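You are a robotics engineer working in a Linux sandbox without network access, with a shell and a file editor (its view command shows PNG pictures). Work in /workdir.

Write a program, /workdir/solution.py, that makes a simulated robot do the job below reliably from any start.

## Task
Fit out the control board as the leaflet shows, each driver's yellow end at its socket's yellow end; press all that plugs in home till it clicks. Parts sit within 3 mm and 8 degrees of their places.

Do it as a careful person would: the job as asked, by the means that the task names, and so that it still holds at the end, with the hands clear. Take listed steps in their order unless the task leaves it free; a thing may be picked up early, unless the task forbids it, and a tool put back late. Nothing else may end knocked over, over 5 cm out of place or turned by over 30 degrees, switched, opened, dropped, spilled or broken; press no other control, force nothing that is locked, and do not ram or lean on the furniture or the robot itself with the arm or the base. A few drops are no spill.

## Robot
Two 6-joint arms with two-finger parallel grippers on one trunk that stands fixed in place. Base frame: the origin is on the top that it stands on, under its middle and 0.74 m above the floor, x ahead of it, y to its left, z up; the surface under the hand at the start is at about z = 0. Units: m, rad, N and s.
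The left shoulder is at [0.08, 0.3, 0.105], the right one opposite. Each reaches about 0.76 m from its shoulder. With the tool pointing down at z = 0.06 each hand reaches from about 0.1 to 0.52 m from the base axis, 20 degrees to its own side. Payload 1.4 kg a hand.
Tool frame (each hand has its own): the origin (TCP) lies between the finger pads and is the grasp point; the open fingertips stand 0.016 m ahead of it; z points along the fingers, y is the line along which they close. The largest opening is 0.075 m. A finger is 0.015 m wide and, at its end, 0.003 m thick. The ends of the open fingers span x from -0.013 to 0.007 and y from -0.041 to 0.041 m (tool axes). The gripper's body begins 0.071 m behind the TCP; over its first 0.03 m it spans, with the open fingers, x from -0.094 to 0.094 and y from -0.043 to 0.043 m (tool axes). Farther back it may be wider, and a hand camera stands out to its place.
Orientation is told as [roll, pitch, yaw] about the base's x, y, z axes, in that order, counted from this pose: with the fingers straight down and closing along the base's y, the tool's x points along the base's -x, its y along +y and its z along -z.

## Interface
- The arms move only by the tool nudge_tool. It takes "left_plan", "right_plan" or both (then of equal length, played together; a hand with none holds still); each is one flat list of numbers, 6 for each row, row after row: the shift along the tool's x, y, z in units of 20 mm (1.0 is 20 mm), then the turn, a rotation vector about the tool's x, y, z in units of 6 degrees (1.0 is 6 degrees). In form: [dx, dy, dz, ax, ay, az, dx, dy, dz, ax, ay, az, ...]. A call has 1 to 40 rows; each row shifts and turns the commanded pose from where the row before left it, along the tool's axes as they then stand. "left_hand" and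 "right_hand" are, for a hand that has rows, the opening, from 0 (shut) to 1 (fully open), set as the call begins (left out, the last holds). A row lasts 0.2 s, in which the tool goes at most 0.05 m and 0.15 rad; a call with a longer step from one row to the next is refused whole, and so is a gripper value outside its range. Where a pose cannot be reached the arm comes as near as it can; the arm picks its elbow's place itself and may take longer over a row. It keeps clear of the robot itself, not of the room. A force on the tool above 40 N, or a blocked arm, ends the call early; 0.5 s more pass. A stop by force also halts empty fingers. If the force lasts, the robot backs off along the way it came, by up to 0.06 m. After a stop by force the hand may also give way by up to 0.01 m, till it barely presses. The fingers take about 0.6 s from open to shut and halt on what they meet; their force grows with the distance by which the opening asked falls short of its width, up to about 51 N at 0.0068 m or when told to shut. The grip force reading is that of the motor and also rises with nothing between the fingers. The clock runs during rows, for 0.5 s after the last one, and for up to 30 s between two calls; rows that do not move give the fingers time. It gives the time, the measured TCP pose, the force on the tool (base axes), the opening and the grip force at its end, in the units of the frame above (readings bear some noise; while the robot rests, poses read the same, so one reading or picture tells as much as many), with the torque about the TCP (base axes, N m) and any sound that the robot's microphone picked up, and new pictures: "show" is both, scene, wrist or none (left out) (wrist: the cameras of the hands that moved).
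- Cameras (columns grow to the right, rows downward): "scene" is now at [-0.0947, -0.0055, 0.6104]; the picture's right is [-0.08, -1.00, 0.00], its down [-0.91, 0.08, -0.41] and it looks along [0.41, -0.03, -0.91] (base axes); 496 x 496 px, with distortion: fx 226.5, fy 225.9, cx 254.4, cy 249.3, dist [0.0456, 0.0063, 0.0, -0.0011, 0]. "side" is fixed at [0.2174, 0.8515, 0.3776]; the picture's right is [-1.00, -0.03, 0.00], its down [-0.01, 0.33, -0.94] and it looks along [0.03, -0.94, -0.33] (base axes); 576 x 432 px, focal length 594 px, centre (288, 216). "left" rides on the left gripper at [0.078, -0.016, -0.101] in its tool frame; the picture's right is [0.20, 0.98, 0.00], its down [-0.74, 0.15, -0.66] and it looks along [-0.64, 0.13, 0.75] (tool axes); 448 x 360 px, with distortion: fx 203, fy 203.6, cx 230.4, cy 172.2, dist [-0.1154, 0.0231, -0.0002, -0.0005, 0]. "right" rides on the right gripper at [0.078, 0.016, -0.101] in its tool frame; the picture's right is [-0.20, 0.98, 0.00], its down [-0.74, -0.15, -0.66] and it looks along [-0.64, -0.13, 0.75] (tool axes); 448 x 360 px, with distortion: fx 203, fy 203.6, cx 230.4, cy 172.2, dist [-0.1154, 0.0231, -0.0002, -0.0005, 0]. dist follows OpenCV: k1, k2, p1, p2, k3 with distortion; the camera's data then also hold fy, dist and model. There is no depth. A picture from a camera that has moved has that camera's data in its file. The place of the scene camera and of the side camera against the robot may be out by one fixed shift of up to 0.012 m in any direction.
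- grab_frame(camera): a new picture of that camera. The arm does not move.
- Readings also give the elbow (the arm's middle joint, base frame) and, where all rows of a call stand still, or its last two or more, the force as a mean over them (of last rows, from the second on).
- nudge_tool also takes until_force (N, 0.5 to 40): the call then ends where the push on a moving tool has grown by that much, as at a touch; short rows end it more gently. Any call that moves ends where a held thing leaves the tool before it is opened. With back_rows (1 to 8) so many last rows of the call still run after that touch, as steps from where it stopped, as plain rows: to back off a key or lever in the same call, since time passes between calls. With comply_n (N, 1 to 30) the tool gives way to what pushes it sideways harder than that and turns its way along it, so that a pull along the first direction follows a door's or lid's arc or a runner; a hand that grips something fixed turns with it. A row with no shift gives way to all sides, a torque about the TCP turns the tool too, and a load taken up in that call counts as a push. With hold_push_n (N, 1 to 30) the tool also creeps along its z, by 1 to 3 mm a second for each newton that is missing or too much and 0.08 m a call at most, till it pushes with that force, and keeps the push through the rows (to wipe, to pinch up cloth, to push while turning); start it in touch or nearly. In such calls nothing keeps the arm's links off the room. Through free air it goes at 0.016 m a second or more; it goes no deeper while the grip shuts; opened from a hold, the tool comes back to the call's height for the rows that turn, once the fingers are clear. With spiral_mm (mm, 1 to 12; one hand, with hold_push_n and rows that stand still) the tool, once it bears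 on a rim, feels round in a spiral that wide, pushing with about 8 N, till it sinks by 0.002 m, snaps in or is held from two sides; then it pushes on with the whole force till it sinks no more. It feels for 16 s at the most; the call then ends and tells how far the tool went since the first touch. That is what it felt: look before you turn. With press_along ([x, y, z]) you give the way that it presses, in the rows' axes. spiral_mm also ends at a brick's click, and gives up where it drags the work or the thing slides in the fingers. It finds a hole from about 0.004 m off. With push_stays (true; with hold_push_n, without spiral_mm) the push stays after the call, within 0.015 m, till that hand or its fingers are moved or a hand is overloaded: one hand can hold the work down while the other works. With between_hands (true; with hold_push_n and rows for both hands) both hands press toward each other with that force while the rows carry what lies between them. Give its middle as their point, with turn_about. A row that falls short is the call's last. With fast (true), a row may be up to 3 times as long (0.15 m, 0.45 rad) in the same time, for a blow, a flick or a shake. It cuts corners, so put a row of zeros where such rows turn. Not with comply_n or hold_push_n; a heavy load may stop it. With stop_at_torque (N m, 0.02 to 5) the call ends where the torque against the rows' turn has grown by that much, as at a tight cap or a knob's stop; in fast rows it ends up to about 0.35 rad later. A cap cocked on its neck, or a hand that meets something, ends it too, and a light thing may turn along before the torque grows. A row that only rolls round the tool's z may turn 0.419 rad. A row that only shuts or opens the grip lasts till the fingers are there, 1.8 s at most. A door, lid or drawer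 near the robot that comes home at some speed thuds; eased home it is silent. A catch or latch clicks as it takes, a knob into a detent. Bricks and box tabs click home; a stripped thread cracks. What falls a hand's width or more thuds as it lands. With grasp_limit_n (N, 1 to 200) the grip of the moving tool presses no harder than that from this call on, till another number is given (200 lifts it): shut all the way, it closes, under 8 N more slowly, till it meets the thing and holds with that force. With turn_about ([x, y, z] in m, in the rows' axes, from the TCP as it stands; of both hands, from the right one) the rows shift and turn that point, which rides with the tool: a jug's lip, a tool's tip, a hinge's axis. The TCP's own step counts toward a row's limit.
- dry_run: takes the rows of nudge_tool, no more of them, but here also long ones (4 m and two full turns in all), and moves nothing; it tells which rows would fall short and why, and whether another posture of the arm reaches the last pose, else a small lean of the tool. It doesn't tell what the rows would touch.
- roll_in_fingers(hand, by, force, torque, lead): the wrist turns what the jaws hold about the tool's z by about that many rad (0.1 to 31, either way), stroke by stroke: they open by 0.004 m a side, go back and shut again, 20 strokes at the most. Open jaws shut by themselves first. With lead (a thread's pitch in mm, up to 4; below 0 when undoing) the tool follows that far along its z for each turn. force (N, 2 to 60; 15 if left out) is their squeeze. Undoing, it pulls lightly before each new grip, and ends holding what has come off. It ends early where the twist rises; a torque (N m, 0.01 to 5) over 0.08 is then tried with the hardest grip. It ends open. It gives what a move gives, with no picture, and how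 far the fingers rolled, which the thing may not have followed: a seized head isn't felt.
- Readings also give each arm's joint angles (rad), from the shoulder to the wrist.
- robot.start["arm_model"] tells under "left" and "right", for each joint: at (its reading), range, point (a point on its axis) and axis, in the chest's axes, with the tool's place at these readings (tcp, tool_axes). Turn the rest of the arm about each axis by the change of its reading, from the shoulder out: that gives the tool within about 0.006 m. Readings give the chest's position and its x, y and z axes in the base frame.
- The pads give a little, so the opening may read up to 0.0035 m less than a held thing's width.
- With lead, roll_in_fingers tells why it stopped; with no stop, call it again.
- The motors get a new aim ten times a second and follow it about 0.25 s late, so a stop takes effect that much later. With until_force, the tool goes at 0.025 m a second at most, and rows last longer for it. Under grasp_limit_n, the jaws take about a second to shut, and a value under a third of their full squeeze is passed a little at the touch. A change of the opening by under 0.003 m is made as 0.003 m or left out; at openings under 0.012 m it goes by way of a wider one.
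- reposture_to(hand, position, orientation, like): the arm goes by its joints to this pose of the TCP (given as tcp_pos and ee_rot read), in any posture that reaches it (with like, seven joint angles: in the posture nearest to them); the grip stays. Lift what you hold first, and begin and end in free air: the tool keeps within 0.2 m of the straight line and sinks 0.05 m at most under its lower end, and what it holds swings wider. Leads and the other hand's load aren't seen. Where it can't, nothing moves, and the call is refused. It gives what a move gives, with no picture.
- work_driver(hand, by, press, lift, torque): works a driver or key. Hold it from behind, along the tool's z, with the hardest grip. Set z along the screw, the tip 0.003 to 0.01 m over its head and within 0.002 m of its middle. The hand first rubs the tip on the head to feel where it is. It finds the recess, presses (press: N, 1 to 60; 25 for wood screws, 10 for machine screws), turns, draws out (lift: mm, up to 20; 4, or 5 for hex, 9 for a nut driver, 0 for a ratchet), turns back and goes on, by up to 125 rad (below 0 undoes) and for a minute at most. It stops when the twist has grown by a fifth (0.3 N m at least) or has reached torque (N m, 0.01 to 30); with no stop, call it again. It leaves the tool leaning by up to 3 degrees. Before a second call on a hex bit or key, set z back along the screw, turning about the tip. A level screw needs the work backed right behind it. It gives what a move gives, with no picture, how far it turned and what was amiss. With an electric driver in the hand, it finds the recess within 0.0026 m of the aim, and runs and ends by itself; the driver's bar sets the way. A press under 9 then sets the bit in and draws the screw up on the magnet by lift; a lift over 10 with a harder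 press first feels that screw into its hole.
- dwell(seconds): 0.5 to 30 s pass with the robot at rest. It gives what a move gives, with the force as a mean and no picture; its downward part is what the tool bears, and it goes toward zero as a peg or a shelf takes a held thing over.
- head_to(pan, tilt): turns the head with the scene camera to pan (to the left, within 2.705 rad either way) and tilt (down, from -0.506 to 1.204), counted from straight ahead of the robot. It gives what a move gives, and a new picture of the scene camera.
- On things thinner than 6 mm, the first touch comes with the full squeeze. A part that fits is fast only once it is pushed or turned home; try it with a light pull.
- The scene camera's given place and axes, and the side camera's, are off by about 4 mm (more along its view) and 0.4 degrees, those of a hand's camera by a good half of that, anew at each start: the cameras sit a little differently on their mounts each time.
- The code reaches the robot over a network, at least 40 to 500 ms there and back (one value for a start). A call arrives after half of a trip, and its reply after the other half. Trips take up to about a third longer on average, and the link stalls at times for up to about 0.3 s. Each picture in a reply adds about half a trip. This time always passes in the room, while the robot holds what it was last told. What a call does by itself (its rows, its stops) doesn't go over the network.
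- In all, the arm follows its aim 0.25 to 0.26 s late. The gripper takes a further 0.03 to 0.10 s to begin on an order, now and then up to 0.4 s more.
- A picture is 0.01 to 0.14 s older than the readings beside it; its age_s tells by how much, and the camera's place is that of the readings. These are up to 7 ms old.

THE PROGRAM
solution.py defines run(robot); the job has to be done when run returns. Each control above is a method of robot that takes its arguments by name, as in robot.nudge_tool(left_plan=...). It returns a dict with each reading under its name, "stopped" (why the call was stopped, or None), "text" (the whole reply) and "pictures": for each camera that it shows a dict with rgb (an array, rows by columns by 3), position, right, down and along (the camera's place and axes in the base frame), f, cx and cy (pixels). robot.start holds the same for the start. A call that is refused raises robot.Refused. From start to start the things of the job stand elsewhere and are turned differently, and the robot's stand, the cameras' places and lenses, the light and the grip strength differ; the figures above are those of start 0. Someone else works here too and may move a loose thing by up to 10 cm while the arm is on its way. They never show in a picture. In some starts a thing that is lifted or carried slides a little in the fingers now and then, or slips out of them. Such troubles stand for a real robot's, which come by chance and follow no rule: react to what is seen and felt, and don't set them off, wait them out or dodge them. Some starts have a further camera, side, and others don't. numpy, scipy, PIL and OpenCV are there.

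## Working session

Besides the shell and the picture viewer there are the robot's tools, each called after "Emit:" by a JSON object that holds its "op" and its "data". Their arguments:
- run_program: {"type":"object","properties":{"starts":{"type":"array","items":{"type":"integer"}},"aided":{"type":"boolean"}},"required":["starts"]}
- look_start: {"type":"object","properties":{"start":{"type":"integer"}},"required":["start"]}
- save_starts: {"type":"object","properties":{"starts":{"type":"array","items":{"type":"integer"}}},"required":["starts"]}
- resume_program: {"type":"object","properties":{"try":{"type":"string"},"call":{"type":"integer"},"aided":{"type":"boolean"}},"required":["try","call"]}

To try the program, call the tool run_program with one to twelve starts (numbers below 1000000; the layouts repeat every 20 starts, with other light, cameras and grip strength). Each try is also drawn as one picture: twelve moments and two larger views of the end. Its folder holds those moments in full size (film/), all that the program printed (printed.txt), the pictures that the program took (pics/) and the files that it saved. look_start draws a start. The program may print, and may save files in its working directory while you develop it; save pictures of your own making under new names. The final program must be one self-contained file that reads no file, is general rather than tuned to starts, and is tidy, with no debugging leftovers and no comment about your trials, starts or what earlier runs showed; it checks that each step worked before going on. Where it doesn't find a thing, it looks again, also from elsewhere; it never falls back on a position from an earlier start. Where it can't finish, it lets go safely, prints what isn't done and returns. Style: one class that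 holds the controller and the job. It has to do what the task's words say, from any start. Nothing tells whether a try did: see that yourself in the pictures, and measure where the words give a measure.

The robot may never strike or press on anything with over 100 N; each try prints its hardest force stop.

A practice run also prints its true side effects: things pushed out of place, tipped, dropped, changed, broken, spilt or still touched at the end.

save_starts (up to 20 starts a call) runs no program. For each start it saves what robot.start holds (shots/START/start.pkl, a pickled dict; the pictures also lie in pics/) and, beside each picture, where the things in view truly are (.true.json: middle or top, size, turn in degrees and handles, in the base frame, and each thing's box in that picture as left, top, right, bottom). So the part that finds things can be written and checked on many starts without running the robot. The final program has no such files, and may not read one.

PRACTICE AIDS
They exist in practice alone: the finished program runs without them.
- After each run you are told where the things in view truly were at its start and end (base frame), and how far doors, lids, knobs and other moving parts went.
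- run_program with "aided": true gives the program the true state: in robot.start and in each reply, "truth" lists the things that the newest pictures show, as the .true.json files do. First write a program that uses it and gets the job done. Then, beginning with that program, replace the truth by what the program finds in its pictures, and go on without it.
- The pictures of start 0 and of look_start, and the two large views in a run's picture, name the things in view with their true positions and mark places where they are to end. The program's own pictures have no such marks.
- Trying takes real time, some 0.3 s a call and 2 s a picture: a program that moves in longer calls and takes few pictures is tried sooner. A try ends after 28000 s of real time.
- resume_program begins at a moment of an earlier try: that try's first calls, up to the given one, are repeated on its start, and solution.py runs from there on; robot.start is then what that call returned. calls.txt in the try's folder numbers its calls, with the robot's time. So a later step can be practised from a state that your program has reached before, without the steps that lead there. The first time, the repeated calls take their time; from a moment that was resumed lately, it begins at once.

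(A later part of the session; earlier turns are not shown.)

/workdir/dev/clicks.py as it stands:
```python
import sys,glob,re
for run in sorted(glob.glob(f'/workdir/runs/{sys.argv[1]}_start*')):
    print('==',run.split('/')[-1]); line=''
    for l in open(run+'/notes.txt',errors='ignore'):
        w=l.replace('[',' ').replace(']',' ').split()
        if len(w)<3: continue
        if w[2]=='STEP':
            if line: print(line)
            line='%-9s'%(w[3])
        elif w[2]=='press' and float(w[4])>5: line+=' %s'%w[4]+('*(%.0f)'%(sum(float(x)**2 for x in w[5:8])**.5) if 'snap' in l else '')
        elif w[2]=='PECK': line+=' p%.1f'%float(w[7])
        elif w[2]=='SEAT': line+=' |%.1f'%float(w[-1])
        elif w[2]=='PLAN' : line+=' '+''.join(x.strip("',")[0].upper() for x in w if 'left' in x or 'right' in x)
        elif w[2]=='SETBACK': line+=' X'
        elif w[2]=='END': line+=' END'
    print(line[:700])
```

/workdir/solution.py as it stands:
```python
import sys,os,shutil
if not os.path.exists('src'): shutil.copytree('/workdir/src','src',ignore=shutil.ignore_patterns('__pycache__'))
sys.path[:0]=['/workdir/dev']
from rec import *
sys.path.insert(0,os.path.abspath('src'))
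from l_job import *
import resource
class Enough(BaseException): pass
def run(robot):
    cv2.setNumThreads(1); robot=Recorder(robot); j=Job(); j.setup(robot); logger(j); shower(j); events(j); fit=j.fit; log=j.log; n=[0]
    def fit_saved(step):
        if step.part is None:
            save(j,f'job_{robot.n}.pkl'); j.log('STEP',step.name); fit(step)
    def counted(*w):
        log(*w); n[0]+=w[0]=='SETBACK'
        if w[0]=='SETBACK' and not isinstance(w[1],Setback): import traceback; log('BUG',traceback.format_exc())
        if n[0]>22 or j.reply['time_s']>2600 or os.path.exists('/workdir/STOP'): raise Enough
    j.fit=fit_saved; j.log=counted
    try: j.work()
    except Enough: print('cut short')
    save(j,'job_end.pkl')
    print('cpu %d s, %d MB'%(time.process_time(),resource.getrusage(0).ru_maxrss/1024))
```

```bash
cd /workdir/dev; cat notes.sh rng.sh; python3 clicks.py 023 | cut -c1-260 | head -150
```

```text
#!/bin/bash
# notes.sh run pattern
grep -a "$2" /workdir/runs/$1/notes.txt | sed 's/np.float64//g; s/\(\.[0-9][0-9]\)[0-9]*/\1/g; s/  */ /g; s/\[ /[/g' | cut -c1-${3:-170}
#!/bin/bash
# rng.sh run lo hi [exclude] [width]
awk -v a=$2 -v b=$3 '$2>=a && $2<=b' /workdir/runs/$1/notes.txt | grep -av "${4:-large}" | sed 's/np.float64//g; s/\(\.[0-9][0-9]\)[0-9]*/\1/g; s/  */ /g; s/\[ /[/g' | cut -c1-${5:-170}
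== 023_start41
X         LR LR R p6.0 10 14 18 22*(18) END
Y         LR LR R p6.2 10 14 18 22*(18) END
Z1        LR LR X LR R p4.7 10 14 18*(12) END
Z2        LR LR R p5.7 p4.6 p5.3 10 14 18 22*(18) END
extruder  LR X LR LR X LR X LR RLR LR R p6.9 10 14 18*(16) END
10        RL RL L p6.7 p6.9 p7.2 10 14 18*(18) END
15        RL RL L p6.6 p7.4 p7.6 p8.0 10 14 18 22 |6.4 p6.8 10 14 18*(16) END
30        LR LR X LR R p6.1 10 14 18*(16) END
relay     LR LR R p6.3 p7.2 p7.4 p7.0 10 14 18*(13) END
radio     L LRL X LRL X LRL X L p4.5 10 14 18*(16) END
memory    R R X RLR X R X R R 7 p10.7 p11.5 p10.6 p11.7 8 13 |11.3 p12.2 p10.8 p7.2 8 13*(13) END
fan       R R p10.9 8 13 |0.8 END
== 023_start42
X         LR LR R p5.2 p5.2 p6.0 10 14 18*(15) END
Y         LR LR R p5.1 10 14 18*(15) END
Z1        LR LR R p5.3 p5.3 10 14 18*(16) END
Z2        LR LR R p5.9 p6.9 p5.6 10 14 18*(16) END
extruder  LR LR R p5.2 p5.8 p6.3 p6.8 10 14 18 |5.4 14 18 14 18 END L X LR LR X LR R p5.0 10 14 18 |2.5 14 18 14 18 END 12 18 22 26 30 34 END 12 18 22 26 30 34*(27) END
10        RL RL X RL X RL X RL L p8.7 p8.1 p8.7 p7.5 10 14 18*(17) END
15        RL RL L p6.7 p6.1 10 14 18*(15) END
30        RL RL L p6.1 10 14 18 22*(19) END
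relay     LR LR R p6.6 10 14 18*(15) END
radio     L L p4.8 p3.5 p2.6 10*(10) END
memory    RL RL L 7 p12.3 p8.3 8 13*(13) END
fan       R R p9.1 8 13 |1.3 END
== 023_start43
X         LRL LRL RL X RL L p5.8 p6.8 p6.0 p5.8 10 14 18 22 |5.5 14 18 22 25 14 18 22 25 END 12 18 22 26 30 34 END 12 18 22 26 30 34 END L L p4.4 10 14 18 22*(18) END
Y         LRL LRL RL L p6.7 p7.0 p6.4 10 14 18*(15) END
Z1        LRL LRL RL X RL L p6.2 10 14 18*(15) END
Z2        LRL LRL X RL RL L p4.8 10 14 18 22*(17) END
extruder  LR LR R p4.6 p5.3 10 14 18*(15) END
10        LRL LRL RL X RL X RL L p5.6 p4.8 10 14 18 22*(16) END
15        RL RL L p6.5 10 14 18 22*(17) END
30        RL RL L p6.6 10 14 18 22*(17) END
relay     LR LR X LR RLR LR R p8.3 p8.3 p7.6 p8.2 10 14 18*(15) END
radio     L L p4.3 p6.0 p3.7 p4.1 10 14*(10) END
memory    R R 7 p12.0 p12.4 p9.1 p11.3 8 13 |9.9 p12.1 p11.3 p11.0 p11.6 X RLR X R 7 p8.9 p8.7 p8.8 p8.7 X RLR LRL X LR
== 023_start46
X         LR LR X LR LR R p5.4 p5.7 10 14 18*(16) END
Y         LR LR R p5.1 p5.7 10 14 18*(16) END
Z1        LR LR R p5.7 10 14 18 |3.2 p7.3 p7.0 10 14 18 22 |6.1 14 18 22 14 18 22 END L L p5.4 10 14 18 22 |3.6 p7.9 10 14 18 22 |9.2 p6.2 p7.5 10 14 18 22 |7.6 p14.2 p14.2 p14.3 p13.8 10 14 18 22 |4.0 14 18 22 25 14 18 22 25 END 12 18 22 26 30 34 END 12 18 22
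Z2        X X X X X X X
== 023_start47
X         LR LR R p4.9 p5.4 p4.8 10 14 18 22*(19) END
Y         LR LR R p6.8 10 14 18*(14) END
Z1        LR LR R p5.7 p5.3 10 14 18*(13) END
Z2        LR LR R p5.5 p5.4 p5.0 10 14 18*(16) END
extruder  LR LR R p5.7 10 14 18 22*(18) END
10        RLR RLR X RL RL X RL X LR LR R p6.0 10 14 18*(15) END
15        RL RL L p6.2 10 14 18*(17) END
30        RL RL L p6.6 10 14 18*(16) END
relay     X LRL RL L p6.9 10 14 18*(14) END
radio     L L p4.5 p4.6 p5.2 p4.7 10 14 18 22 |4.3 p6.8 p5.9 10 14 18 22 |5.1 p6.3 p6.5 p6.2 10 14 18 22 |6.7 p6.8 p8.0 10 14 18 22 |7.6 p7.1 p6.5 10 14 18 22 |5.8 p5.5 p6.0 p7.9 p7.7 10 14 18 22 |6.7 X L p4.5 p5.1 p4.8 p6.5 10 14 18 22 |5.8 p7.5 p5.7 p6.0 p3.
memory    RL RL L 7 p7.5 8 13 |5.2 10 14*(10) END
fan       R R p8.6 8 13 |2.0 END
== 023_start48
X         LR LR X LR R p4.7 p5.8 p6.3 10 14 18 22 |4.6 14 18 22 14 18 22 END L L p5.9 10 14 18 22 |5.9 p6.3 10 14 18 22 |3.7 p6.2 p6.4 p9.6 p8.9 10 14 18 22 |7.7 14 18 22 25 14 18 22 25 END L X L L p7.2 p6.3 p7.2 p6.9 10 14 18 22 |6.5 p5.4 10 14 18 22*(17) END
Y         LR LR R p5.6 10 14 18*(15) END
Z1        LR LR R p4.7 10 14 18 22*(18) END
Z2        LR LR R p4.2 p4.2 p3.7 p6.0 10 14 18 22*(17) END
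extruder  LR LR X LR R p4.1 10 14 18 22 |2.4 p5.8 10 14 18 22*(17) END
10        RL RL L p6.3 10 14 18*(14) END
15        RL RL L p6.1 10 14 18*(14) END
30        RL RL L p5.4 p6.5 p5.7 10 14 18*(15) END
relay     LR LR R p8.0 p7.5 10 14 18 22*(18) END
radio     L LRL X L p5.3 10*(8) END
memory    R R 7 p9.9 p9.8 p10.6 p10.6 8 13 |10.2 p12.2 p11.6 p11.3 p12.1 8 13 |12.0 p12.9 p12.6 p11.6 p11.3 8 13 |10.6 p12.1 p12.9 p14.9 p12.9 8 13 |13.1 p12.6 p12.0 p11.5 p12.3 8 13 |12.4 p12.6 p11.6 p12.5 p11.5 8 13 |14.9 p10.8 p11.7 p10.1 8 13*(11) END
fan       R R p5.4 8 13 |1.3 END
== 023_start49
X         X LR LR R p6.7 10 14 18 22*(17) END
Y         LR LR X LR R p5.1 10 14 18*(17) END
Z1        LR LR X LR R p7.9 10 14 18 22 |3.6 p6.4 10 14 18 22*(19) END
Z2        LR LR R p7.0 p9.1 p6.5 p7.7 10 14 18*(15) END
extruder  LR LR X LR X RL RL L p3.6 10 14 18 22 |2.0 p5.5 10 14 18*(14) END
10        RL RL L p5.7 p8.3 p6.3 p5.6 10 14 18*(17) END
15        RL RL L p5.3 10 14 18*(14) END
30        RL RL X RL X RL RL X RL L p6.0 10 14 18 22*(18) END
relay     LR LR R p8.0 p7.3 p7.4 10 14 18*(14) END
radio     L L p4.5 p6.3 p5.3 10 14*(10) END
memory    RL RL L 7 p8.6 8 13*(13) END
fan       RL RL L p7.6 8 13 |2.9 END 12 18 22 26 30 34 END 12 18 22 26 30 34 END
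== 023_start50
X         LR X LR LR R p5.7 10 14 18*(15) END
Y         LR LR R p4.7 p4.6 10 14 18 22*(21) END
Z1        LR LR R p3.9 p5.0 p4.7 10 14 18 22*(17) END
Z2        LR LR R p6.1 p4.9 p5.1 p5.1 10 14 18*(15) END
extruder  LR LR R p4.8 10 14 18*(14) END
10        RL RL X RL L p5.6 10 14 18*(15) END
15        RL RL L p5.9 10 14 18*(14) END
30        RL RL L p5.4 10 14 18*(14) END
relay     LR LR R p7.7 p7.6 p8.0 p9.0 10 14 18 22*(16) END
radio     L LRL X L p5.3 10 14*(10) END
memory    RL RLR LRL RL L 7 p9.2 p9.2 p9.2 p8.8 8 13 |10.9 10 14 18 10 14 18 END L L X L 7 p9.8 p11.5 p10.9 p10.2 8 13 |11.8 p12.0 p11.5 8 13 |12.3 p12.4 p12.2 p12.4 p12.8 8 13 |12.2 p12.3 8 13 |12.2 p13.5 p13.8 p12.8 p12.3 8 13 |12.3 10 14 18 10 14 18 END L X
== 023_start51
X         LR X LR X LR LR R p5.1 p5.4 p4.8 p4.3 10 14 18*(13) END
Y         LR LR R p5.4 10 14 18 22 |5.2 p5.7 10 14 18*(14) END
Z1        LR LR R p4.3 p5.0 10 14 18 22*(16) END
Z2        LR LR X LR R p6.1 10 14 18 22 |3.4 p7.2 10 14 18*(14) END
extruder  LR X LR LR R p4.6 10 14 18 22*(16) END
10        RL RL LR LR X LR R p6.5 10 14 18 22*(19) END
15        RL RL L p6.9 10 14 18*(14) END
30        RL RL X RL X RL L p5.2 10 14 18*(15) END
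relay     LR LR R p8.9 p6.8 10 14 18 22*(18) END
radio     L L p4.3 p6.6 p5.3 p5.0 10 14*(12) END
memory    RL RL L 7 p9.2 p9.3 p9.0 p10.8 8 13 |9.0 10 14 10 14 END L X RL R X RL L 7 p10.5 p10.0 p10.9 p9.6 X L 7 p9.2 p12.6 p9.6 p10.5 8 13 |9.7 p11.6 p12.1 p12.2 p12.2 8 13 |11.1 p12.8 p12.7 p11.7 p11.6 8 13 |11.6 p12.1 p13.1 p12.3 p12.6 8 13 |11.4 p12.3 p12
== 023_start53
X         LRL LRL RL X RL L p5.2 10 14 18*(16) END
Y         LRL LRL RL L p4.5 10 14 18*(13) END
Z1        LR LR R p5.3 p6.8 p5.6 10 14 18*(16) END
Z2        LR LR R p4.7 10 14 18*(16) END
extruder  LR LR R p4.7 10 14 18*(14) END
10        RL X RL RL L p5.6 10 14 18 22 |6.2 p6.0 p9.4 p6.4 p5.6 10 14 18*(15) END
15        RL RL X RL L p6.7 10 14 18*(15) END
30        RL RL L p5.4 10 14 18 22*(19) END
relay     LRL LRL RL L p7.8 10 14 18 22*(19) END
radio     L L p4.7 p6.5 p4.7 p3.9 10 14 18*(15) END
memory    RL RL L 7 p9.9 p8.4 8 13 |5.6 10 14 18 10 14 18 END 7 10*(10) END
fan       RLR RLR X RLR X RLR X RLR X L X RL RL L p3.8 8 13 |1.8 END
== 023_start54
X         LR LR X LR R p7.4 10 14 18*(17) END
Y         LR LR R p4.6 p5.0 p5.5 10 14 18*(14) END
Z1        LR LR R p8.8 p5.2 10 14 18 22*(18) END
Z2        LR LR R p4.7 10 14 18*(15) END
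extruder  LR LR X LR X LR R p5.0 10 14 18*(15) END
10        RL RL L p6.7 10 14 18*(15) END
15        RL RL L p8.4 10 14 18 22 |6.5 p8.1 p6.5 10 14 18 22*(18) END
30        RL RL L p6.5 p5.9 p6.4 p8.0 10 14 18*(15) END
relay     LR LR R p6.7 10 14 18 22*(17) END
radio     L L p5.2 10 14*(10) END
memory    R R X R R 7 p6.4 8 13*(13) END
fan       R R p1.6 8 13 |2.6 END 12 18 22 26 30 34 END
== 023_start56
X         LRL LRL RL L p4.7 p4.5 p5.7 p5.0 10 14 18 22*(16) END
Y         LR LR R p3.8 p5.5 p4.5 10 14 18*(15) END
Z1        LR LR R p4.5 10 14 18*(14) END
Z2        LR LR R p3.5 10 14 18 22*(18) END
extruder  LR LR X LR R p4.9 p4.8 p5.5 10 14 18 22*(18) END
10        RL RL X RL RL L p5.9 10 14 18 22*(16) END
15        RL RL X RL X RL RL L p5.6 10 14 18 22*(17) END
30        LR LR X LR X LR LR X LR X LR R p5.9 10 14 18*(15) END
relay     LR LR R p5.7 10 14 18*(15) END
radio     L L p4.5 p4.3 p3.8 p3.4 10 14*(13) END
memory    RL RLR LRL RL X RL L 7 p11.8 p12.1 8 13 |12.2 p14.4 p10.6 p12.3 p8.9 8 13*(10) END
fan       R R p6.9 8 13 |1.1 END
```

```bash
cd /workdir/dev; for r in 43 50 51 48; do ./notes.sh 023_start$r "STEP memory"; done; n=$(grep -a "STEP memory" ../runs/023_start43/notes.txt | head -1 | awk '{print $2}'); ./rng.sh 023_start43 $n 2000 "large parts\|settle\|grasp" 200 | head -120
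```

```text
2180 1294 STEP memory stick
1423 888 STEP memory stick
1500 1030 STEP memory stick
1650 1101 STEP memory stick
2180 1294 END radio card True True [1.21 0.2 -1.06 -16.78 12.41 -2.75]
2180 1294 STEP memory stick
2180 1294 PLAN memory stick 3.07 ['right'] [3.07]
2190 1298 part stick None right near True area 940 colour 1.51 values [2.24] miss [-0.04 -0.18 -0.35 21.85 12.7 3.43] odds -2.19
2196 1303 part stick None right near True area 1116 colour 1.05 values [2.] miss [0.47 -0.09 -0.48 12.49 17.31 25.06] odds -3.82
2201 1308 part stick None right near True area 1140 colour 1.12 values [1.94] miss [-0.33 0.07 -0.11 8.83 -0.75 2.56] odds -4.26
2207 1313 shut right 16.9 18.0 51.3 [0.21 0.6 -0.72]
2210 1315 part stick right right near True area 1169 colour 0.16 values [2.12] miss [0.12 -0.25 0.54 18.77 -4.03 12.75] odds -2.14
2210 1315 PLAN memory stick 2.98 ['right'] [2.98]
2216 1317 large control board right doubt 2.75 agree 3 5 cost 1.12 miss [0.57 1.58 -0.27 -1.75 1.26 3.49] chi 0.94
2216 1317 part stick right right near True area 1154 colour 0.23 values [2.9] miss [-0.15 0.14 -0.44 -26.41 7. 12.65] odds -3.28
2221 1319 large control board left doubt 4.84 agree 8 10 cost 0.59 miss [-0.98 -0.74 0.67 0.01 -1.4 -3.74] chi 1.67
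2221 1319 part stick right left near True area 493 colour -0.53 values [2.73] miss [-0.74 -0.8 -0.6 16.06 15.69 4.43] odds -2.75
2228 1324 large control board right doubt 2.49 agree 1 3 cost 0.9 miss [2.24 0.74 -2.29 -0.93 6.23 1.91] chi 6.09
2228 1324 part stick right right near True area 1174 colour -0.24 values [2.69] miss [-0.15 0.29 0.25 -17.68 -3.18 10.87] odds -3.65
2228 1324 hold left 1.35 [0.04 0.09 0.04]
2237 1327 large control board left doubt 2.72 agree 5 7 cost 0.58 miss [0.56 -1.17 -0.58 1.98 -0.91 1.7 ] chi 2.18
2243 1332 large control board left doubt 2.22 agree 6 8 cost 0.57 miss [0.24 -0.25 -0.28 0.33 0.33 0.88] chi 0.53
2251 1337 press left 7 [9.05 -1.04 -0.95] [1.53 -2.34 -0.1 -7.34 -5.07 1.25] 
2259 1344 press right 5 [-6.66 -2.4 -0.35] [0.58 -0.77 -0.23 -1.87 -4.28 -2.66] 
2260 1345 PECK [0. 0.] [-0.92 -0.02 12.04 -2. -0.34 -1.07]
2268 1352 press right 5 [-5.73 -0.2 0.25] [0.51 0.89 1.07 3.81 -5.11 0.05] 
2269 1353 PECK [0. 0.] [-0.15 1.52 12.42 0.55 -3.15 -0.75]
2276 1359 press right 5 [-4.98 -1.46 -0.94] [3.13 -0.6 1.59 -1.94 -16.96 -7.17] 
2278 1360 PECK [0. 0.] [1.04 1.96 9.08 4.11 -6.12 6. ]
2283 1364 press right 5 [-6.99 -1.91 -1.03] [0.19 0.35 -0.41 -0.05 -1.06 -6.02] 
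2284 1365 PECK [0. 0.] [-1.64 -1.72 11.28 -5.46 0.03 0.76]
2287 1366 press right 8 [-8.96 -1.37 -1.07] [2.68 0.03 -0.05 6.62 -5.68 -8.23] 
2289 1367 press right 13 [-13.78 -2.39 -1.18] [4.22 0.35 0.09 2.72 -6.42 -13.46] 
2292 1369 large control board right doubt 3.29 agree 2 3 cost 1.24 miss [0.11 -0.42 0.48 0.85 -0.84 1.08] chi 0.94
2292 1369 part stick right right wide True area 1174 colour 0.07 values [2.69 2.83 3.04] miss [0.77 2.49 1.18 -191.74 58.48 16.64] odds 26.1
2292 1369 SEAT [-1.4 3.22 9.07 169.41 4.47 5.63] 9.86
2294 1370 press right 2 [0.5 0.58 0.05] [-4.69 -2.65 -5.77 -11.62 24.6 -0.48] 
2296 1371 PULL 9.95
2299 1374 blocked right [7.02 -3.98 -10.11 -13.84 -2.08 -13.51]
2301 1375 press right 5 [-5.27 1.37 1.38] [0.46 2.8 2.39 9.76 -10.33 -2.45] 
2302 1376 PECK [0. 0.] [-5.66 9.48 12.05 -7.45 2.21 -23.36]
2305 1379 blocked right [-3.91 -9.19 -13.88 -43.48 21.64 -9.01]
2308 1380 press right 5 [-7.68 -1.1 0.69] [-0.66 0.56 0.52 -2.01 -0.02 -0.22] 
2309 1381 PECK [0. 0.] [-4.66 8.26 11.31 8.35 5.56 -11.4 ]
2312 1384 blocked right [-4.79 -8.92 -13.06 -35.62 33.5 -8.93]
2314 1385 press right 5 [-8. -1.96 -0.28] [-0.46 0.57 -0.05 1.9 -5.99 0.02] 
2315 1386 PECK [0. 0.] [-4.82 7.28 10.97 16.44 6.89 -16.35]
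2318 1389 blocked right [-4.72 -8.76 -11.66 -44.53 43.5 -6.67]
2320 1390 press right 5 [-7.23 -0.32 -0.06] [-0.46 0.12 -0.37 4.86 -6.96 -1.63] 
2322 1391 PECK [0. 0.] [-5.14 5.85 11.55 32.52 6.18 -38.96]
2322 1391 SETBACK the stick is held off its socket
2326 1395 large control board scene doubt 0.17 agree 5 6 cost 1.33 miss [-0.15 0.01 -0.02 0.23 -0.43 -0.63] chi 0.64
2326 1395 PLAN memory stick 6.44 ['right', 'left', 'right'] [0.18 0.17 2.8 ]
2338 1398 large control board right doubt 4.13 agree 2 6 cost 0.91 miss [0.46 0.82 0.55 -2.02 0.96 0.11] chi 0.44
2338 1398 part stick right right near True area 1401 colour -0.3 values [2.06] miss [-0.11 0.92 -0.85 42.39 -24.6 1.75] odds -1.94
2342 1400 large control board left doubt 2.23 agree 2 5 cost 0.82 miss [0.92 -0.9 -0.31 2.37 -0. 2.39] chi 1.47
2342 1400 part stick right left wide True area 1344 colour 0.03 values [2.43 2.92] miss [3.6 0.78 4.15 113.84 -13.35 -92.15] odds 18.95
2348 1403 large control board left doubt 2.36 agree 5 9 cost 0.69 miss [0.51 -0.4 0.13 1.21 0.24 1.02] chi 1.17
2354 1408 large control board left doubt 2.13 agree 4 7 cost 0.7 miss [0.27 -0.43 -0.06 1.06 0.29 -0.24] chi 0.31
2354 1408 part stick right left wide True area 531 colour -0.83 values [2.31 2.33] miss [-10.69 3.52 -3.38 -31.35 13.97 -104.48] odds 62.05
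2360 1413 large control board left doubt 1.79 agree 3 7 cost 0.69 miss [0.57 1.45 0.1 -3.68 1.02 0.91] chi 3.34
2360 1413 part stick right left near True area 503 colour -1.09 values [2.05] miss [-0.91 0.97 -0.86 -43.85 76.17 94.1 ] odds 0.46
2365 1417 SETBACK the left hand is held off the stick
2367 1420 large control board scene doubt 0.15 agree 5 7 cost 1.27 miss [0. -0.08 0.15 -0.73 -0.28 -0.2 ] chi 0.6
2367 1420 PLAN memory stick 4.97 ['right'] [4.97]
2379 1423 large control board right doubt 2.87 agree 2 5 cost 1.04 miss [2.15 0.85 -1.55 -0.38 4.62 3.93] chi 3.48
2379 1423 part stick right right wide True area 1121 colour 0.43 values [1.58 2.76 2.81] miss [-0.57 -7.72 0.67 -168.45 63.88 10.82] odds 23.05
2387 1425 large control board left doubt 3.49 agree 4 8 cost 0.58 miss [-0.13 -0.15 0.9 -3.47 0.2 0.87] chi 1.53
2387 1425 part stick right left wide True area 458 colour -0.35 values [2.33 2.39 2.43] miss [-3.14 0.53 2.14 -26.2 -0.29 -49.82] odds 1.63
2390 1428 large-no control board right doubt 2.08 agree 0 2
2390 1428 part stick right right wide True area 1251 colour -0.09 values [2.8 2.74 2.82] miss [0.57 1.96 -1.5 -70.42 43.88 -13.53] odds -0.34
2390 1428 hold left 1.52 [0.02 0.09 0.04]
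2400 1431 large-no control board left doubt 7.39 agree 4 5
2406 1436 large control board left doubt 5.88 agree 4 6 cost 0.53 miss [-1.13 -0.02 -0.17 0.42 -2.31 -2.64] chi 2.19
2415 1441 press left 7 [8.71 -0.41 0.54] [2.2 -1.37 -0.06 -6.47 -5.18 -1.77] 
2419 1445 blocked right [8.06 -4.43 -8.75 -9.64 -21.11 -17.86]
2421 1446 press right 5 [-5.41 0.64 0.38] [2.98 3.66 1.81 9.16 -23.38 -1.88] 
2422 1447 PECK [0. 0.] [-5.76 5.21 8.88 -0.3 14.17 -10.7 ]
2425 1450 blocked right [-9.1 -9.17 -7.54 -48.19 36.63 4.76]
2427 1451 press right 5 [-7.77 -1.65 0.6 ] [-0.35 1.1 0.39 1.67 -3.64 -6.94] 
2429 1452 PECK [0. 0.] [-5.13 5.5 8.72 10.82 -11.36 -16.73]
2432 1455 blocked right [-8.9 -9.81 -7.49 -42.29 38.78 4.15]
2434 1456 press right 5 [-6.97 -0.12 0.91] [-0.65 0.19 -0.13 5.6 -7.23 -0.52] 
2435 1457 PECK [0. 0.] [-5.52 4.45 8.77 24. -0.93 -30.62]
2438 1460 blocked right [-9.13 -8.69 -7.14 -41.01 44.44 -2.83]
2440 1461 press right 5 [-6.87 0.02 1.02] [-0.86 0.49 -0.5 3.72 -6.11 0.27] 
2441 1462 PECK [0. 0.] [-4.05 4.12 8.66 28.43 7.69 -27.01]
2441 1462 SETBACK the stick is held off its socket
2445 1466 large control board scene doubt 0.14 agree 4 5 cost 1.36 miss [-0.08 0.05 -0. 0.11 -0.32 -0.58] chi 0.48
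2445 1466 PLAN memory stick 6.48 ['right', 'left', 'right'] [0.18 0.7 3.42]
2458 1469 large-no control board right doubt 2.82 agree 4 11
2458 1470 large control board scene doubt 0.14 agree 14 16 cost 1.12 miss [-0.18 0.06 -0.04 0.87 -0.55 -0.38] chi 1.87
2458 1470 part stick right right wide True area 1284 colour -0.03 values [1.88 2.16 2.44] miss [-0.96 -4.66 -4. 26.75 -3.89 -2.16] odds 43.65
2464 1472 large control board left doubt 2.18 agree 6 7 cost 0.88 miss [0.99 -0.44 -0.74 -0.1 2.79 -1.46] chi 1.62
2464 1472 part stick right left wide True area 1111 colour 0.11 values [2.08 2.36 2.4 ] miss [-4.15 2.31 0.53 46.77 -32.78 -160.36] odds 9.84
2471 1475 part stick right left wide True area 1269 colour 0.12 values [3.21 3.14 3.22] miss [-0.19 -1.03 1.38 60.89 -2.21 -37.68] odds -1.27
2476 1480 part stick right left near True area 1617 colour 0.15 values [2.87] miss [1.15 0.66 0.47 9.29 -10.16 -2.8 ] odds -1.71
2482 1485 part stick right left near True area 1644 colour 0.17 values [2.96] miss [-0.49 -0.45 0.64 6.52 16.86 -2.08] odds -2.18
2486 1489 shut left 17.1 18.0 50.6 [0.54 -0.02 -0.04]
2490 1492 part stick left left near True area 2019 colour 0.5 values [3.49] miss [-0.03 -0.29 0.51 59.77 -0.76 1.38] odds -2.04
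2492 1493 large control board right doubt 2.14 agree 5 11 cost 0.92 miss [0.35 -1.18 -0.48 1.12 -0.4 2.81] chi 1.34
2492 1493 part stick left right near True area 958 colour -0.19 values [3.29] miss [0.43 -0.72 -0.56 23.89 -16.68 13.87] odds -1.81
2496 1494 PLAN memory stick 7.65 ['left', 'right', 'left'] [0.3 1.06 3.42]
2506 1496 large control board left doubt 2.44 agree 0 4 cost 0.76 miss [-0.1 0.15 -0.06 0.18 0.03 -0.55] chi 0.06
2506 1496 part stick left left wide True area 2026 colour 0.95 values [2.52 2.56] miss [0.33 -0.54 2.64 -82.8 -17.81 2.35] odds -3.18
2511 1498 large control board right doubt 1.97 agree 0 3 cost 0.94 miss [0.8 -1.55 -0.51 3.22 1.48 -0.3 ] chi 1.47
2511 1498 part stick left right near True area 1764 colour 0.61 values [3.13] miss [0.15 -0.58 0.01 -20.7 39.54 -0.77] odds -2.35
2521 1501 part stick left right wide True area 467 colour -0.05 values [2.98 3.17 3.38] miss [0.17 -1.73 1.71 -3.77 8.76 1.95] odds -2.53
2526 1506 part stick left right near True area 599 colour -0.21 values [3.4] miss [0.25 -0.15 -0.23 -3.35 -28.24 -25.38] odds -2.67
2529 1508 part stick left right wide True area 604 colour -0.79 values [2.72 2.78] miss [9.11 -4.41 0.08 10.31 -23.11 -50.59] odds 55.41
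2532 1511 blocked right [-5.84 -0.86 -8.75 -25.13 31.78 13.21]
2532 1511 SETBACK the right hand is held off the stick
2534 1513 large control board scene doubt 0.13 agree 5 6 cost 1.03 miss [-0. 0.03 -0.02 0.21 0.02 0.08] chi 0.07
2559 1522 large control board left doubt 4.13 agree 3 3 cost 0.49 miss [-0.37 0.13 0.23 -1.39 -0.01 -0.61] chi 0.62
2564 1524 large control board left doubt 4.35 agree 1 3 cost 0.46 miss [0.07 0.54 0.18 -1.59 -0.38 1.12] chi 0.65
2564 1524 idea [289.06 43.24 13.33] 2 stick ivory 2471 736 [0. -1. -0.01]
2564 1524 PLAN memory stick 4.27 ['left', 'right'] [0.44 2.72]
2581 1527 large control board left doubt 2.83 agree 2 4 cost 0.7 miss [1.17 0.66 0.48 -1.55 0.54 2.85] chi 1.29
2581 1527 part stick None left near True area 1383 colour 0.32 values [3.35] miss [-0.71 -0.16 0.79 17.38 15.5 10.68] odds -2.46
2587 1532 large control board left doubt 2.42 agree 2 4 cost 0.71 miss [-0.13 -0.38 -0.56 0.5 1.74 -1.18] chi 1.27
2587 1532 part stick None left near True area 1791 colour 0.04 values [2.94] miss [-0.02 -0.32 1.04 46.27 22.3 -3.49] odds -5.78
2592 1537 large control board left doubt 1.9 agree 2 5 cost 0.69 miss [0.26 0.01 0.16 -0.47 0.29 0.22] chi 0.31
2592 1537 part stick None left near True area 1754 colour 0.01 values [3.08] miss [0.09 0.12 0.77 30.05 15.25 6.86] odds -6.35
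2598 1542 shut left 17.1 18.0 50.7 [0.19 -0.43 1.25]
```

```bash
cd /workdir/dev; cat looks.py; ls ../runs/023_start43/look | sed -n '1,3p'; python3 looks.py 023_start43 1315-1430
```

```text
import sys,glob,cv2; sys.path.insert(0,'/workdir/dev')
from mont import mont
run=sys.argv[1]; fs=[]
for a in sys.argv[2:]:
    lo,hi=(map(int,a.split('-')) if '-' in a else (int(a),int(a)))
    fs+=[f for f in sorted(glob.glob(f'/workdir/runs/{run}/look/*.jpg')) if lo<=int(f.split('/')[-1][:4])<=hi]
mont([cv2.imread(f)[...,::-1] for f in fs],3 if len(fs)>4 else 2,'/workdir/v/looks.png',[f.split('/')[-1][:-4] for f in fs])
0094_left.jpg
0099_left.jpg
0104_left.jpg
```

View /workdir/v/looks.png

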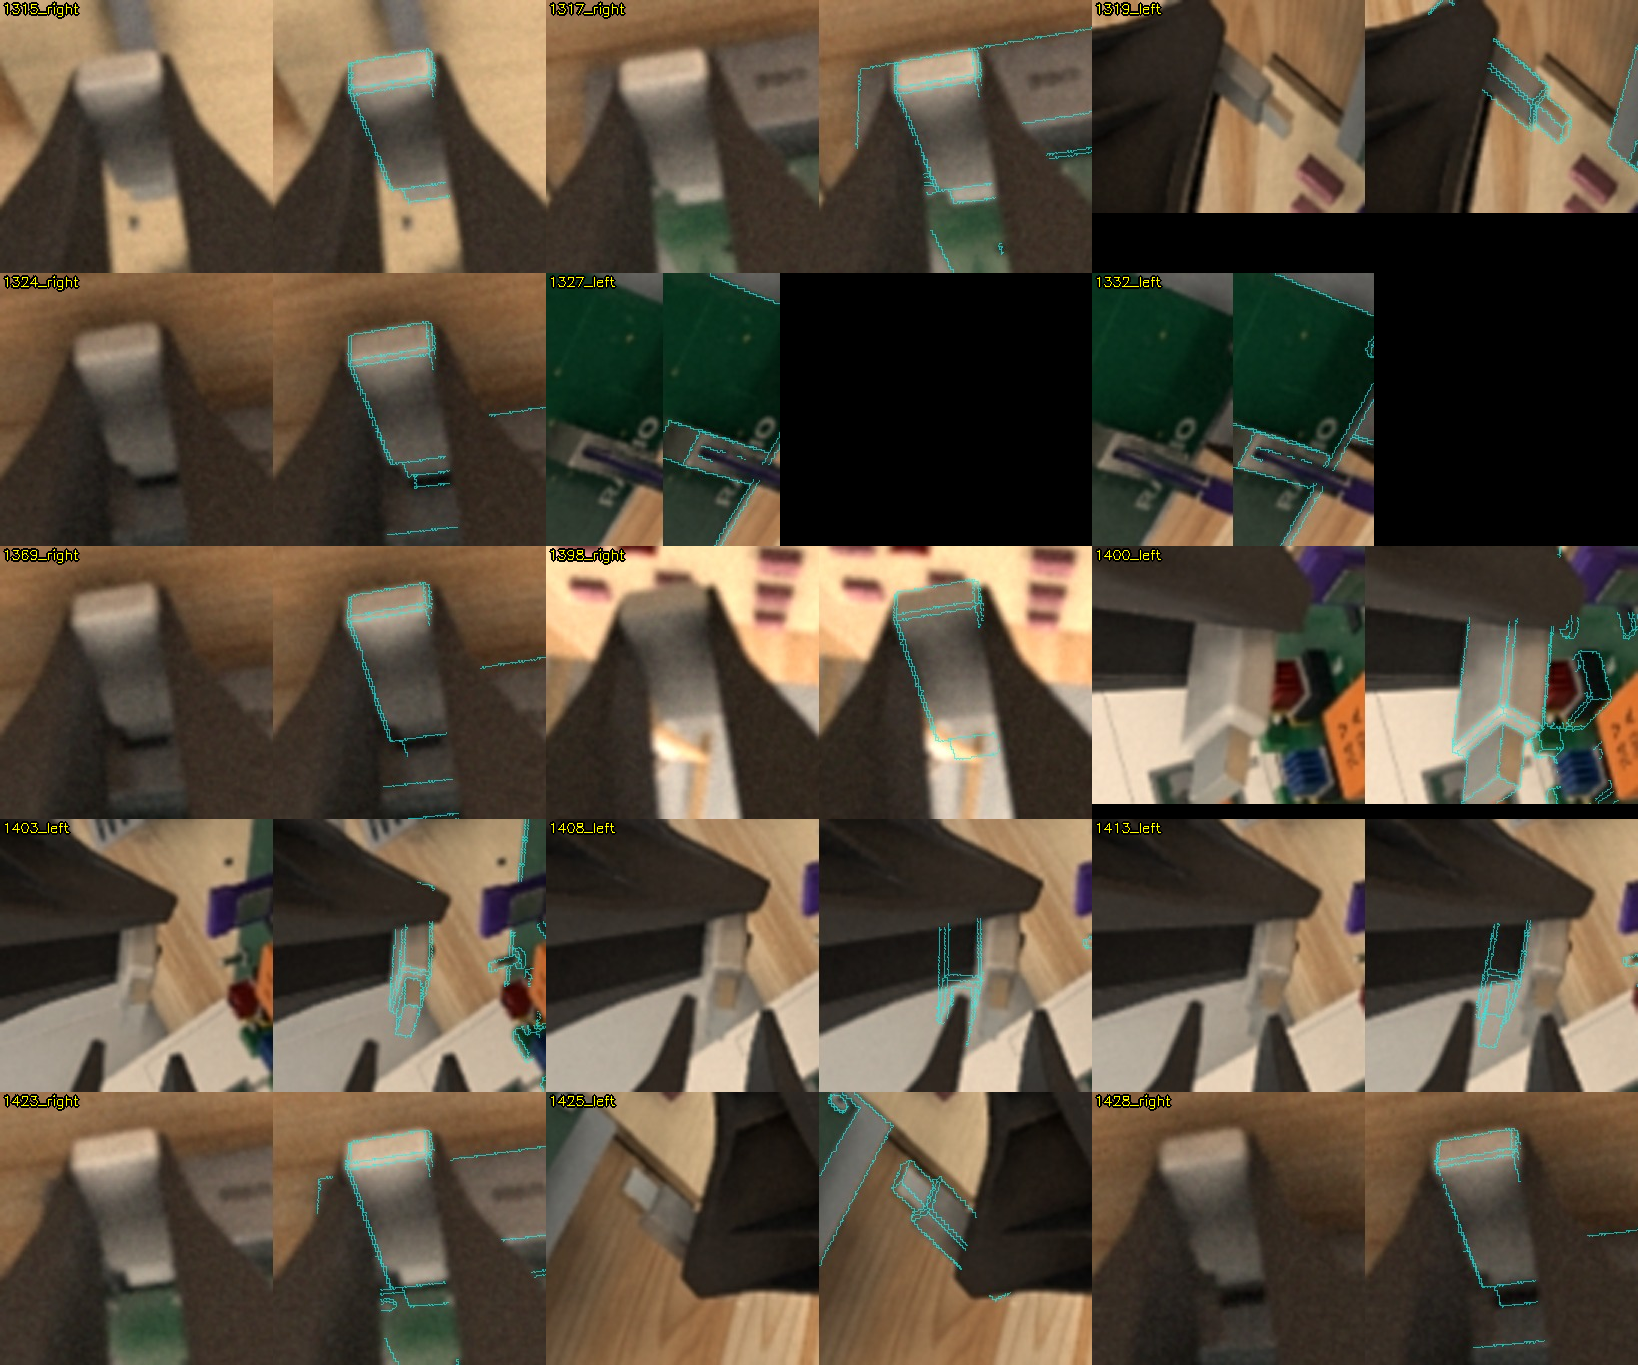

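```bash
cd /workdir/dev; grep -l spiral *.py ../runs/*/solution.py 2>/dev/null | head; ls ../runs/015* | head -20; ./rng.sh 023_start50 888 1600 "large\|settle\|grasp\|press left 5\|press right 5" 190 | cut -d' ' -f2- | head -130
```

```text
calls.txt
film
film.png
log.pkl
pics
printed.txt
solution.py
888 END radio card True True [0.1 -0.75 -0.15 0.32 -13.56 -3.25]
888 STEP memory stick
888 PLAN memory stick 2.42 ['right', 'left'] [0.18 1.24]
892 part stick None right near True area 1437 colour 1.4 values [3.06] miss [0.01 -0.69 0.2 20.54 -23.96 -15.85] odds -2.36
897 part stick None right near True area 1831 colour 1.14 values [2.69] miss [-0.33 0.04 0.82 10.49 -22.72 -6.84] odds -5.16
901 part stick None right near True area 1835 colour 1.13 values [2.74] miss [0.2 -0.09 0.66 3.78 -11.49 -4.04] odds -5.73
905 shut right 16.9 18.0 58.6 [-0.25 0.01 -0.3 ]
907 part stick right right near True area 2075 colour 0.92 values [2.62] miss [-0.13 -0.04 0.47 -2.63 -14.43 -15.31] odds -2.39
907 PLAN memory stick 6.44 ['right', 'left', 'right'] [0.18 0.26 3.12]
909 part stick right right near True area 2079 colour 0.72 values [2.71] miss [-0.09 0.08 0.1 15.84 -13.32 -4.24] odds -3.69
911 part stick right left near True area 2091 colour 0.11 values [3.29] miss [-0.91 0.27 -0.27 -18.6 -12.41 -13.29] odds -2.78
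918 part stick right left wide True area 576 colour 0.88 values [3.21 2.94 3.7 ] miss [0.35 -1.87 0.9 27.5 -8.62 -5.25] odds -2.27
923 part stick right left near True area 565 colour 0.84 values [3.96] miss [0.13 -0.72 -0.14 -1.88 -1.93 -0.71] odds -4.07
928 shut left 8.0 9.0 59.3 [0.58 -0.96 0.01]
931 part stick left left wide True area 830 colour 0.39 values [4.32 4.37] miss [0.12 0.52 0.19 -17.28 -8.59 12.6 ] odds -1.99
932 part stick left right near True area 1153 colour 1.06 values [2.77] miss [-0.77 -0.64 -0.06 8.69 8.92 -3.16] odds -2.77
933 PLAN memory stick 3.58 ['left', 'right', 'left'] [0.26 0.13 1.18]
935 part stick left left near True area 830 colour 0.2 values [3.31] miss [-0.09 -0.4 0.34 -24.46 7.99 -0.06] odds -3.17
937 part stick left right wide True area 1934 colour 0.27 values [3.11 3.18 3.33] miss [2.16 -1.38 1.04 3.84 14.07 24.19] odds -0.3
940 part stick left right near True area 702 colour -0.11 values [2.33] miss [-0.29 -1.57 0.75 -48.16 26.06 8.52] odds -1.44
945 part stick left right near True area 918 colour -0.12 values [2.58] miss [0.11 -0.84 0.59 -39.14 33.66 0.47] odds -2.4
950 part stick left right near True area 903 colour -0.09 values [2.49] miss [0.27 0.07 -0.22 -49.16 19.81 -8.94] odds -2.87
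953 shut right 8.0 9.0 58.8 [-0. 0.28 0.33]
956 part stick right right near True area 1231 colour -0.15 values [2.6] miss [-0.09 -0.72 0.37 -42.11 22.24 4.29] odds -2.07
957 part stick right left near True area 557 colour -0.02 values [3.44] miss [-0.07 -0.27 -0.32 -102.84 -2.42 -6.42] odds -1.72
958 PLAN memory stick 2.49 ['right', 'left'] [0.13 1.35]
960 part stick right right near True area 1242 colour 0.58 values [2.86] miss [-0.23 0.1 0.88 -39.01 16.2 -14.76] odds -3.23
963 part stick right left near True area 776 colour 1.75 values [5.] miss [-0.06 -1.09 -0.16 2.42 -11.42 14.25] odds -3.07
968 part stick right left near True area 1001 colour 1.56 values [4.23] miss [0.58 -1.15 0.5 1.88 6.07 2. ] odds -3.93
973 part stick right left near True area 989 colour 1.51 values [4.3] miss [0.32 -0.73 0.36 1.31 2.51 4.05] odds -4.72
978 shut left 17.0 18.0 58.5 [-0.4 0.16 -0.05]
981 part stick left left near True area 2278 colour 1.27 values [3.25] miss [0.01 -0.98 1.05 30.44 1.1 29.72] odds -1.93
982 part stick left right near True area 494 colour 0.77 values [2.63] miss [-0.67 -0.39 -0.3 13.75 -8.19 10.84] odds -2.96
983 PLAN memory stick 1.14 ['left'] [1.14]
985 part stick left left wide True area 2271 colour -0.15 values [3.49 3.49 3.53] miss [0.11 -1.09 3.38 -53.03 -30.12 -7.73] odds -3.48
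987 part stick left right wide True area 1140 colour 0.11 values [1.68 2.15 2.41] miss [8. 10.43 7.14 -21.06 34.18 -18.58] odds 107.64
990 blocked left [-1.27 -4.78 -12.72 -10.75 15.41 0.61]
991 part stick left left wide True area 2910 colour -0.11 values [2.03 3.31 3.34] miss [-2.19 1.96 14.48 -83.45 34.37 20.25] odds 14.66
991 hold right 0.37 [0.1 0.09 0.04]
1004 press right 7 [9.08 1.24 -0.06] [-0.09 -0.62 0.43 -3.11 -0.32 1.13] 
1012 PECK [0. 0.] [1.98 2.44 9.23 7.44 -0.12 11.28]
1016 blocked left [-10.96 6.39 -6.27 30.43 35.02 -9.45]
1018 PECK [0. 0.] [2.11 2.78 9.15 17.41 6.83 10.83]
1022 blocked left [-11.33 6.59 -5.54 32.79 44.57 -10.28]
1024 PECK [0. 0.] [2.21 2.35 9.24 16.69 4.16 12.76]
1027 blocked left [-7.93 4.84 -4.2 23.61 32.35 -6.82]
1029 PECK [0. 0.] [2.18 2.9 8.77 15.73 2.56 10.85]
1030 press left 8 [-12.61 -1.11 7.6 ] [2.39 0.26 0.17 -0.64 -5.93 7.87] 
1031 press left 13 [-17.54 -0.74 8.51] [3.9 0.27 0.32 -0.49 -7.91 10.92] 
1033 part stick left left wide True area 2415 colour 0.8 values [3.64 3.65 3.65] miss [-0.34 -1.7 7.56 -7.54 -5.55 -3.44] odds -2.28
1033 SEAT [1.2 -0.81 10.85 16.14 4.06 5.03] 10.95
1034 press left 2 [-2.13 2.2 7.44] [5.79 0.16 -0.14 -2.04 0.97 3.46] 
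1035 PULL -0.6
1036 press left 10 [-15.89 3.1 7.93] [2.2 0.04 -0.22 -2.52 -6.08 7.32] 
1037 press left 14 [-18.42 1.26 7.79] [3.61 0.33 0.01 -2.43 -7.07 10.34] 
1038 press left 18 [-19.8 1.41 4.47] [8.82 -0.76 0.7 -12.46 -12.8 18.52] 
1040 press left 10 [-16.34 -0.06 9.46] [3. 0.3 0.75 -6.14 -7.45 5.3 ] 
1041 press left 14 [-20.11 1.14 8.55] [4.19 0.49 1.1 -9.63 -11.73 7.31] 
1042 press left 18 [-20.97 -1.19 5.75] [10.11 -0.54 1.38 -23.49 -16.02 13.39] 
1048 part stick board left wide False area 1372 colour -0.42 values [2.95 3.02] miss [-3.97 -3.09 10.74 -54.25 10.6 -62.06] odds 1.49
1048 END memory stick False False [3.74 -0.31 -0.27 24.26 25.72 34.69]
1084 idea [252. -109. 5.] 2 stick ivory 2056 337 [-0. 1. 0.]
1084 PLAN memory stick 1.61 ['left'] [1.61]
1089 part stick None left near True area 1159 colour 0.38 values [3.68] miss [0.21 -0.02 1.58 -27.55 1.67 7.91] odds -2.42
1095 part stick None left near True area 1445 colour 0.93 values [3.64] miss [0.67 -0.2 1.57 23.2 15.78 2.53] odds -3.94
1101 part stick None left near True area 1499 colour 0.13 values [3.56] miss [0.69 0.49 0.99 -13.47 -5.14 0.96] odds -4.4
1106 shut left 16.9 18.0 59.4 [-0.02 -0.92 2.26]
1109 part stick left left near True area 1749 colour 0.98 values [3.4] miss [0.28 -2.4 1.24 -4.76 5.13 0.1 ] odds -0.68
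1109 PLAN memory stick 1.5 ['left'] [1.5]
1112 part stick left left near True area 2019 colour 0.17 values [3.46] miss [0.24 -1.09 0.69 -40.28 -13.89 -0.93] odds -2.24
1114 part stick left right wide True area 1792 colour 1.11 values [1.9 2.76] miss [-2.03 3.06 4.03 36.38 -11.86 -25.1 ] odds 8.83
1121 SETBACK the control board has been moved
1123 PLAN memory stick 1.46 ['left'] [1.46]
1126 part stick left left wide True area 2141 colour 1.03 values [3.21 3.45] miss [-1.08 4.04 3.68 -25. -16.33 4.49] odds 7.78
1128 part stick left right wide True area 1044 colour -0.01 values [2.47 2.49 2.76] miss [10.51 6.14 3.79 64.98 -82.16 65.94] odds 13.53
1135 part stick left left wide True area 2555 colour -0.01 values [2.61 3.36 3.43] miss [-1.53 0.53 12.33 91.42 16.41 29.26] odds 4.84
1135 hold right 0.34 [0.1 0.09 0.04]
1145 press right 7 [7.83 0.59 -0.97] [1.25 1.52 0.05 1.61 -11.1 -2.36] 
1148 blocked left [5.3 0.9 9.79 -2.83 -20.26 11.38]
1150 PECK [0. 0.] [3.65 -6.93 9.85 -16.42 -11.75 4.32]
1158 PECK [0. 0.] [0.19 1.62 11.54 -5.74 -0.53 3.16]
1166 PECK [0. 0.] [-0.63 -0.16 10.86 1.07 -5.18 -5.23]
1174 PECK [0. 0.] [-1.25 -0.05 10.17 7.97 2.23 -3.18]
1175 press left 8 [-8.13 -0.79 -0.57] [2.75 0.31 0.53 -1.38 -6.15 2.56] 
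1176 press left 13 [-12.21 -1.74 -0.94] [4.17 0.39 0.36 -2.01 -10.14 7.35] 
1178 part stick left left wide True area 2233 colour 0.96 values [3.55 3.57] miss [-0.04 -1.79 8.48 -34.21 -31.21 -10.06] odds -2.57
1178 SEAT [-2.56 -3.64 11.74 -2.52 4.37 -8.93] 11.79
1179 press left 2 [0.12 1.32 -0.31] [-2.99 -0.73 -2.96 2.28 17.39 -4.21] 
1180 PULL 5.42
1186 PECK [0. 0.] [-1.47 0.96 12.01 -0.64 -16.04 -3.9 ]
1192 PECK [0. 0.] [0.52 -0.01 11.51 -2.84 4.95 -5.55]
1193 press left 8 [-7.73 1.81 -0.42] [2.45 0.33 0.07 0.44 -4.98 3.1 ] 
1194 press left 13 [-12.42 -0.95 -0.01] [3.88 0.42 0.5 0.79 -8.95 5.18] 
1196 part stick left left wide True area 2182 colour 0.95 values [3.48 3.48 3.49] miss [0.08 -2.14 8.46 -78.66 -51.72 -6.44] odds -2.13
1196 SEAT [-0.27 -2.92 12.09 -34.36 -2.17 -12.55] 12.27
1197 press left 2 [-0.18 0.79 -0.36] [-3.05 -2.51 -3.22 -5.49 6.83 -6.52] 
1198 PULL 5.95
1205 PECK [0. 0.25] [-1.07 1.62 12.36 -0.7 -10.88 1.2 ]
1213 PECK [0. 0.25] [-0.17 -1.17 12.16 -1.95 1.09 -7. ]
1221 PECK [0. 0.25] [-0.99 -0.19 12.45 -3.37 -2.15 0.29]
1229 PECK [0. 0.25] [-0.38 -0.51 12.8 1.29 1.4 -7.01]
1230 press left 8 [-7.76 0.19 -0.56] [3.28 0.55 0.41 0.79 -8.97 3.2 ] 
1231 press left 13 [-13.25 1.44 -0.97] [4.71 0.89 0.51 0.11 -12. 6.94] 
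1233 part stick left left near True area 2163 colour 0.91 values [3.64] miss [0.2 -1.29 4.84 -9.79 -1.26 4.1 ] odds -2.73
1233 SEAT [-1.21 -1.92 12.18 5.1 -0.05 -13.06] 12.2
1234 press left 2 [0.34 0.37 -0.42] [-1.65 0.11 -4.1 0.84 10.31 -2.59] 
1235 PULL 4.31
1243 PECK [0. 0.5] [0.36 0.75 12.26 -4.42 3.74 -1.57]
1244 press left 8 [-7.91 -3.05 0.23] [2.67 0.17 0.24 -1.22 -7.11 4.52] 
1245 press left 13 [-12.95 -0.47 -0.33] [4.2 0.43 0.25 -0.92 -10.11 5.58] 
1247 part stick left left near True area 2147 colour 0.99 values [3.64] miss [0.1 -0.98 4.6 -2.39 -3.94 -2.62] odds -2.79
1247 SEAT [0.31 -0.74 12.16 -5.29 4.87 -7.43] 12.22
1248 press left 2 [0.29 -0.01 -0.49] [-1.78 0.94 -5.76 2.5 12.44 -3.04] 
1249 PULL 4.18
1257 PECK [-0.25 1.5 ] [-1. 1.86 13.49 -3.35 0.46 -5.08]
1265 PECK [-0.25 1.5 ] [0.16 2.6 13.85 -5.19 0.32 -4.41]
1273 PECK [-0.25 1.5 ] [-1.34 3.07 12.78 -4.8 -3.37 -2.05]
1280 PECK [-0.25 1.5 ] [0.25 0.78 12.34 4.03 -2.26 -5.02]
1281 press left 8 [-8.06 -0.32 -0.36] [2.98 0.01 0.32 -6.85 -7.66 0.59] 
1282 press left 13 [-12.48 -0.97 -0.4 ] [4.22 0.03 0.66 -6.49 -11.66 0.66] 
1284 part stick left left wide True area 2135 colour 1.02 values [3.6 3.62] miss [0.18 -0.86 4.75 -0.63 -32.3 -17.5 ] odds -2.65
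1284 SEAT [-0.3 -0.27 12.21 3.73 -5.56 -6.97] 12.28
1285 press left 2 [0.06 2.28 -0.36] [0.03 -1.4 -1.42 -4.04 0.95 -1.33] 
1286 PULL 0.49
1287 press left 10 [-9.88 -0.66 -0.25] [3.05 0.28 0.37 -4.24 -5.27 11.36] 
1288 press left 14 [-13.46 -0.67 -0.48] [4.29 0.49 0.54 -7.58 -9.59 12.05] 
1289 press left 18 [-16.18 -2.38 -1.41] [6.15 0.34 1.09 -7.82 -16.65 12.8 ] 
1291 press left 10 [-10.75 -0.96 -1.03] [3.06 0.31 0.4 -4.16 -5.37 6.36] 
1292 press left 14 [-14.38 -2.86 -0.2 ] [4.59 0.6 0.93 -5.64 -9.47 11.72] 
1293 press left 18 [-17.4 0.99 -2.05] [9. -0.68 1.02 -10.71 -23.06 14.45] 
```

```bash
cd /workdir/dev; python3 looks.py 023_start50 981-991 1033 1048 1109-1135 1178 1196 1233
```

```text
(no output)
```

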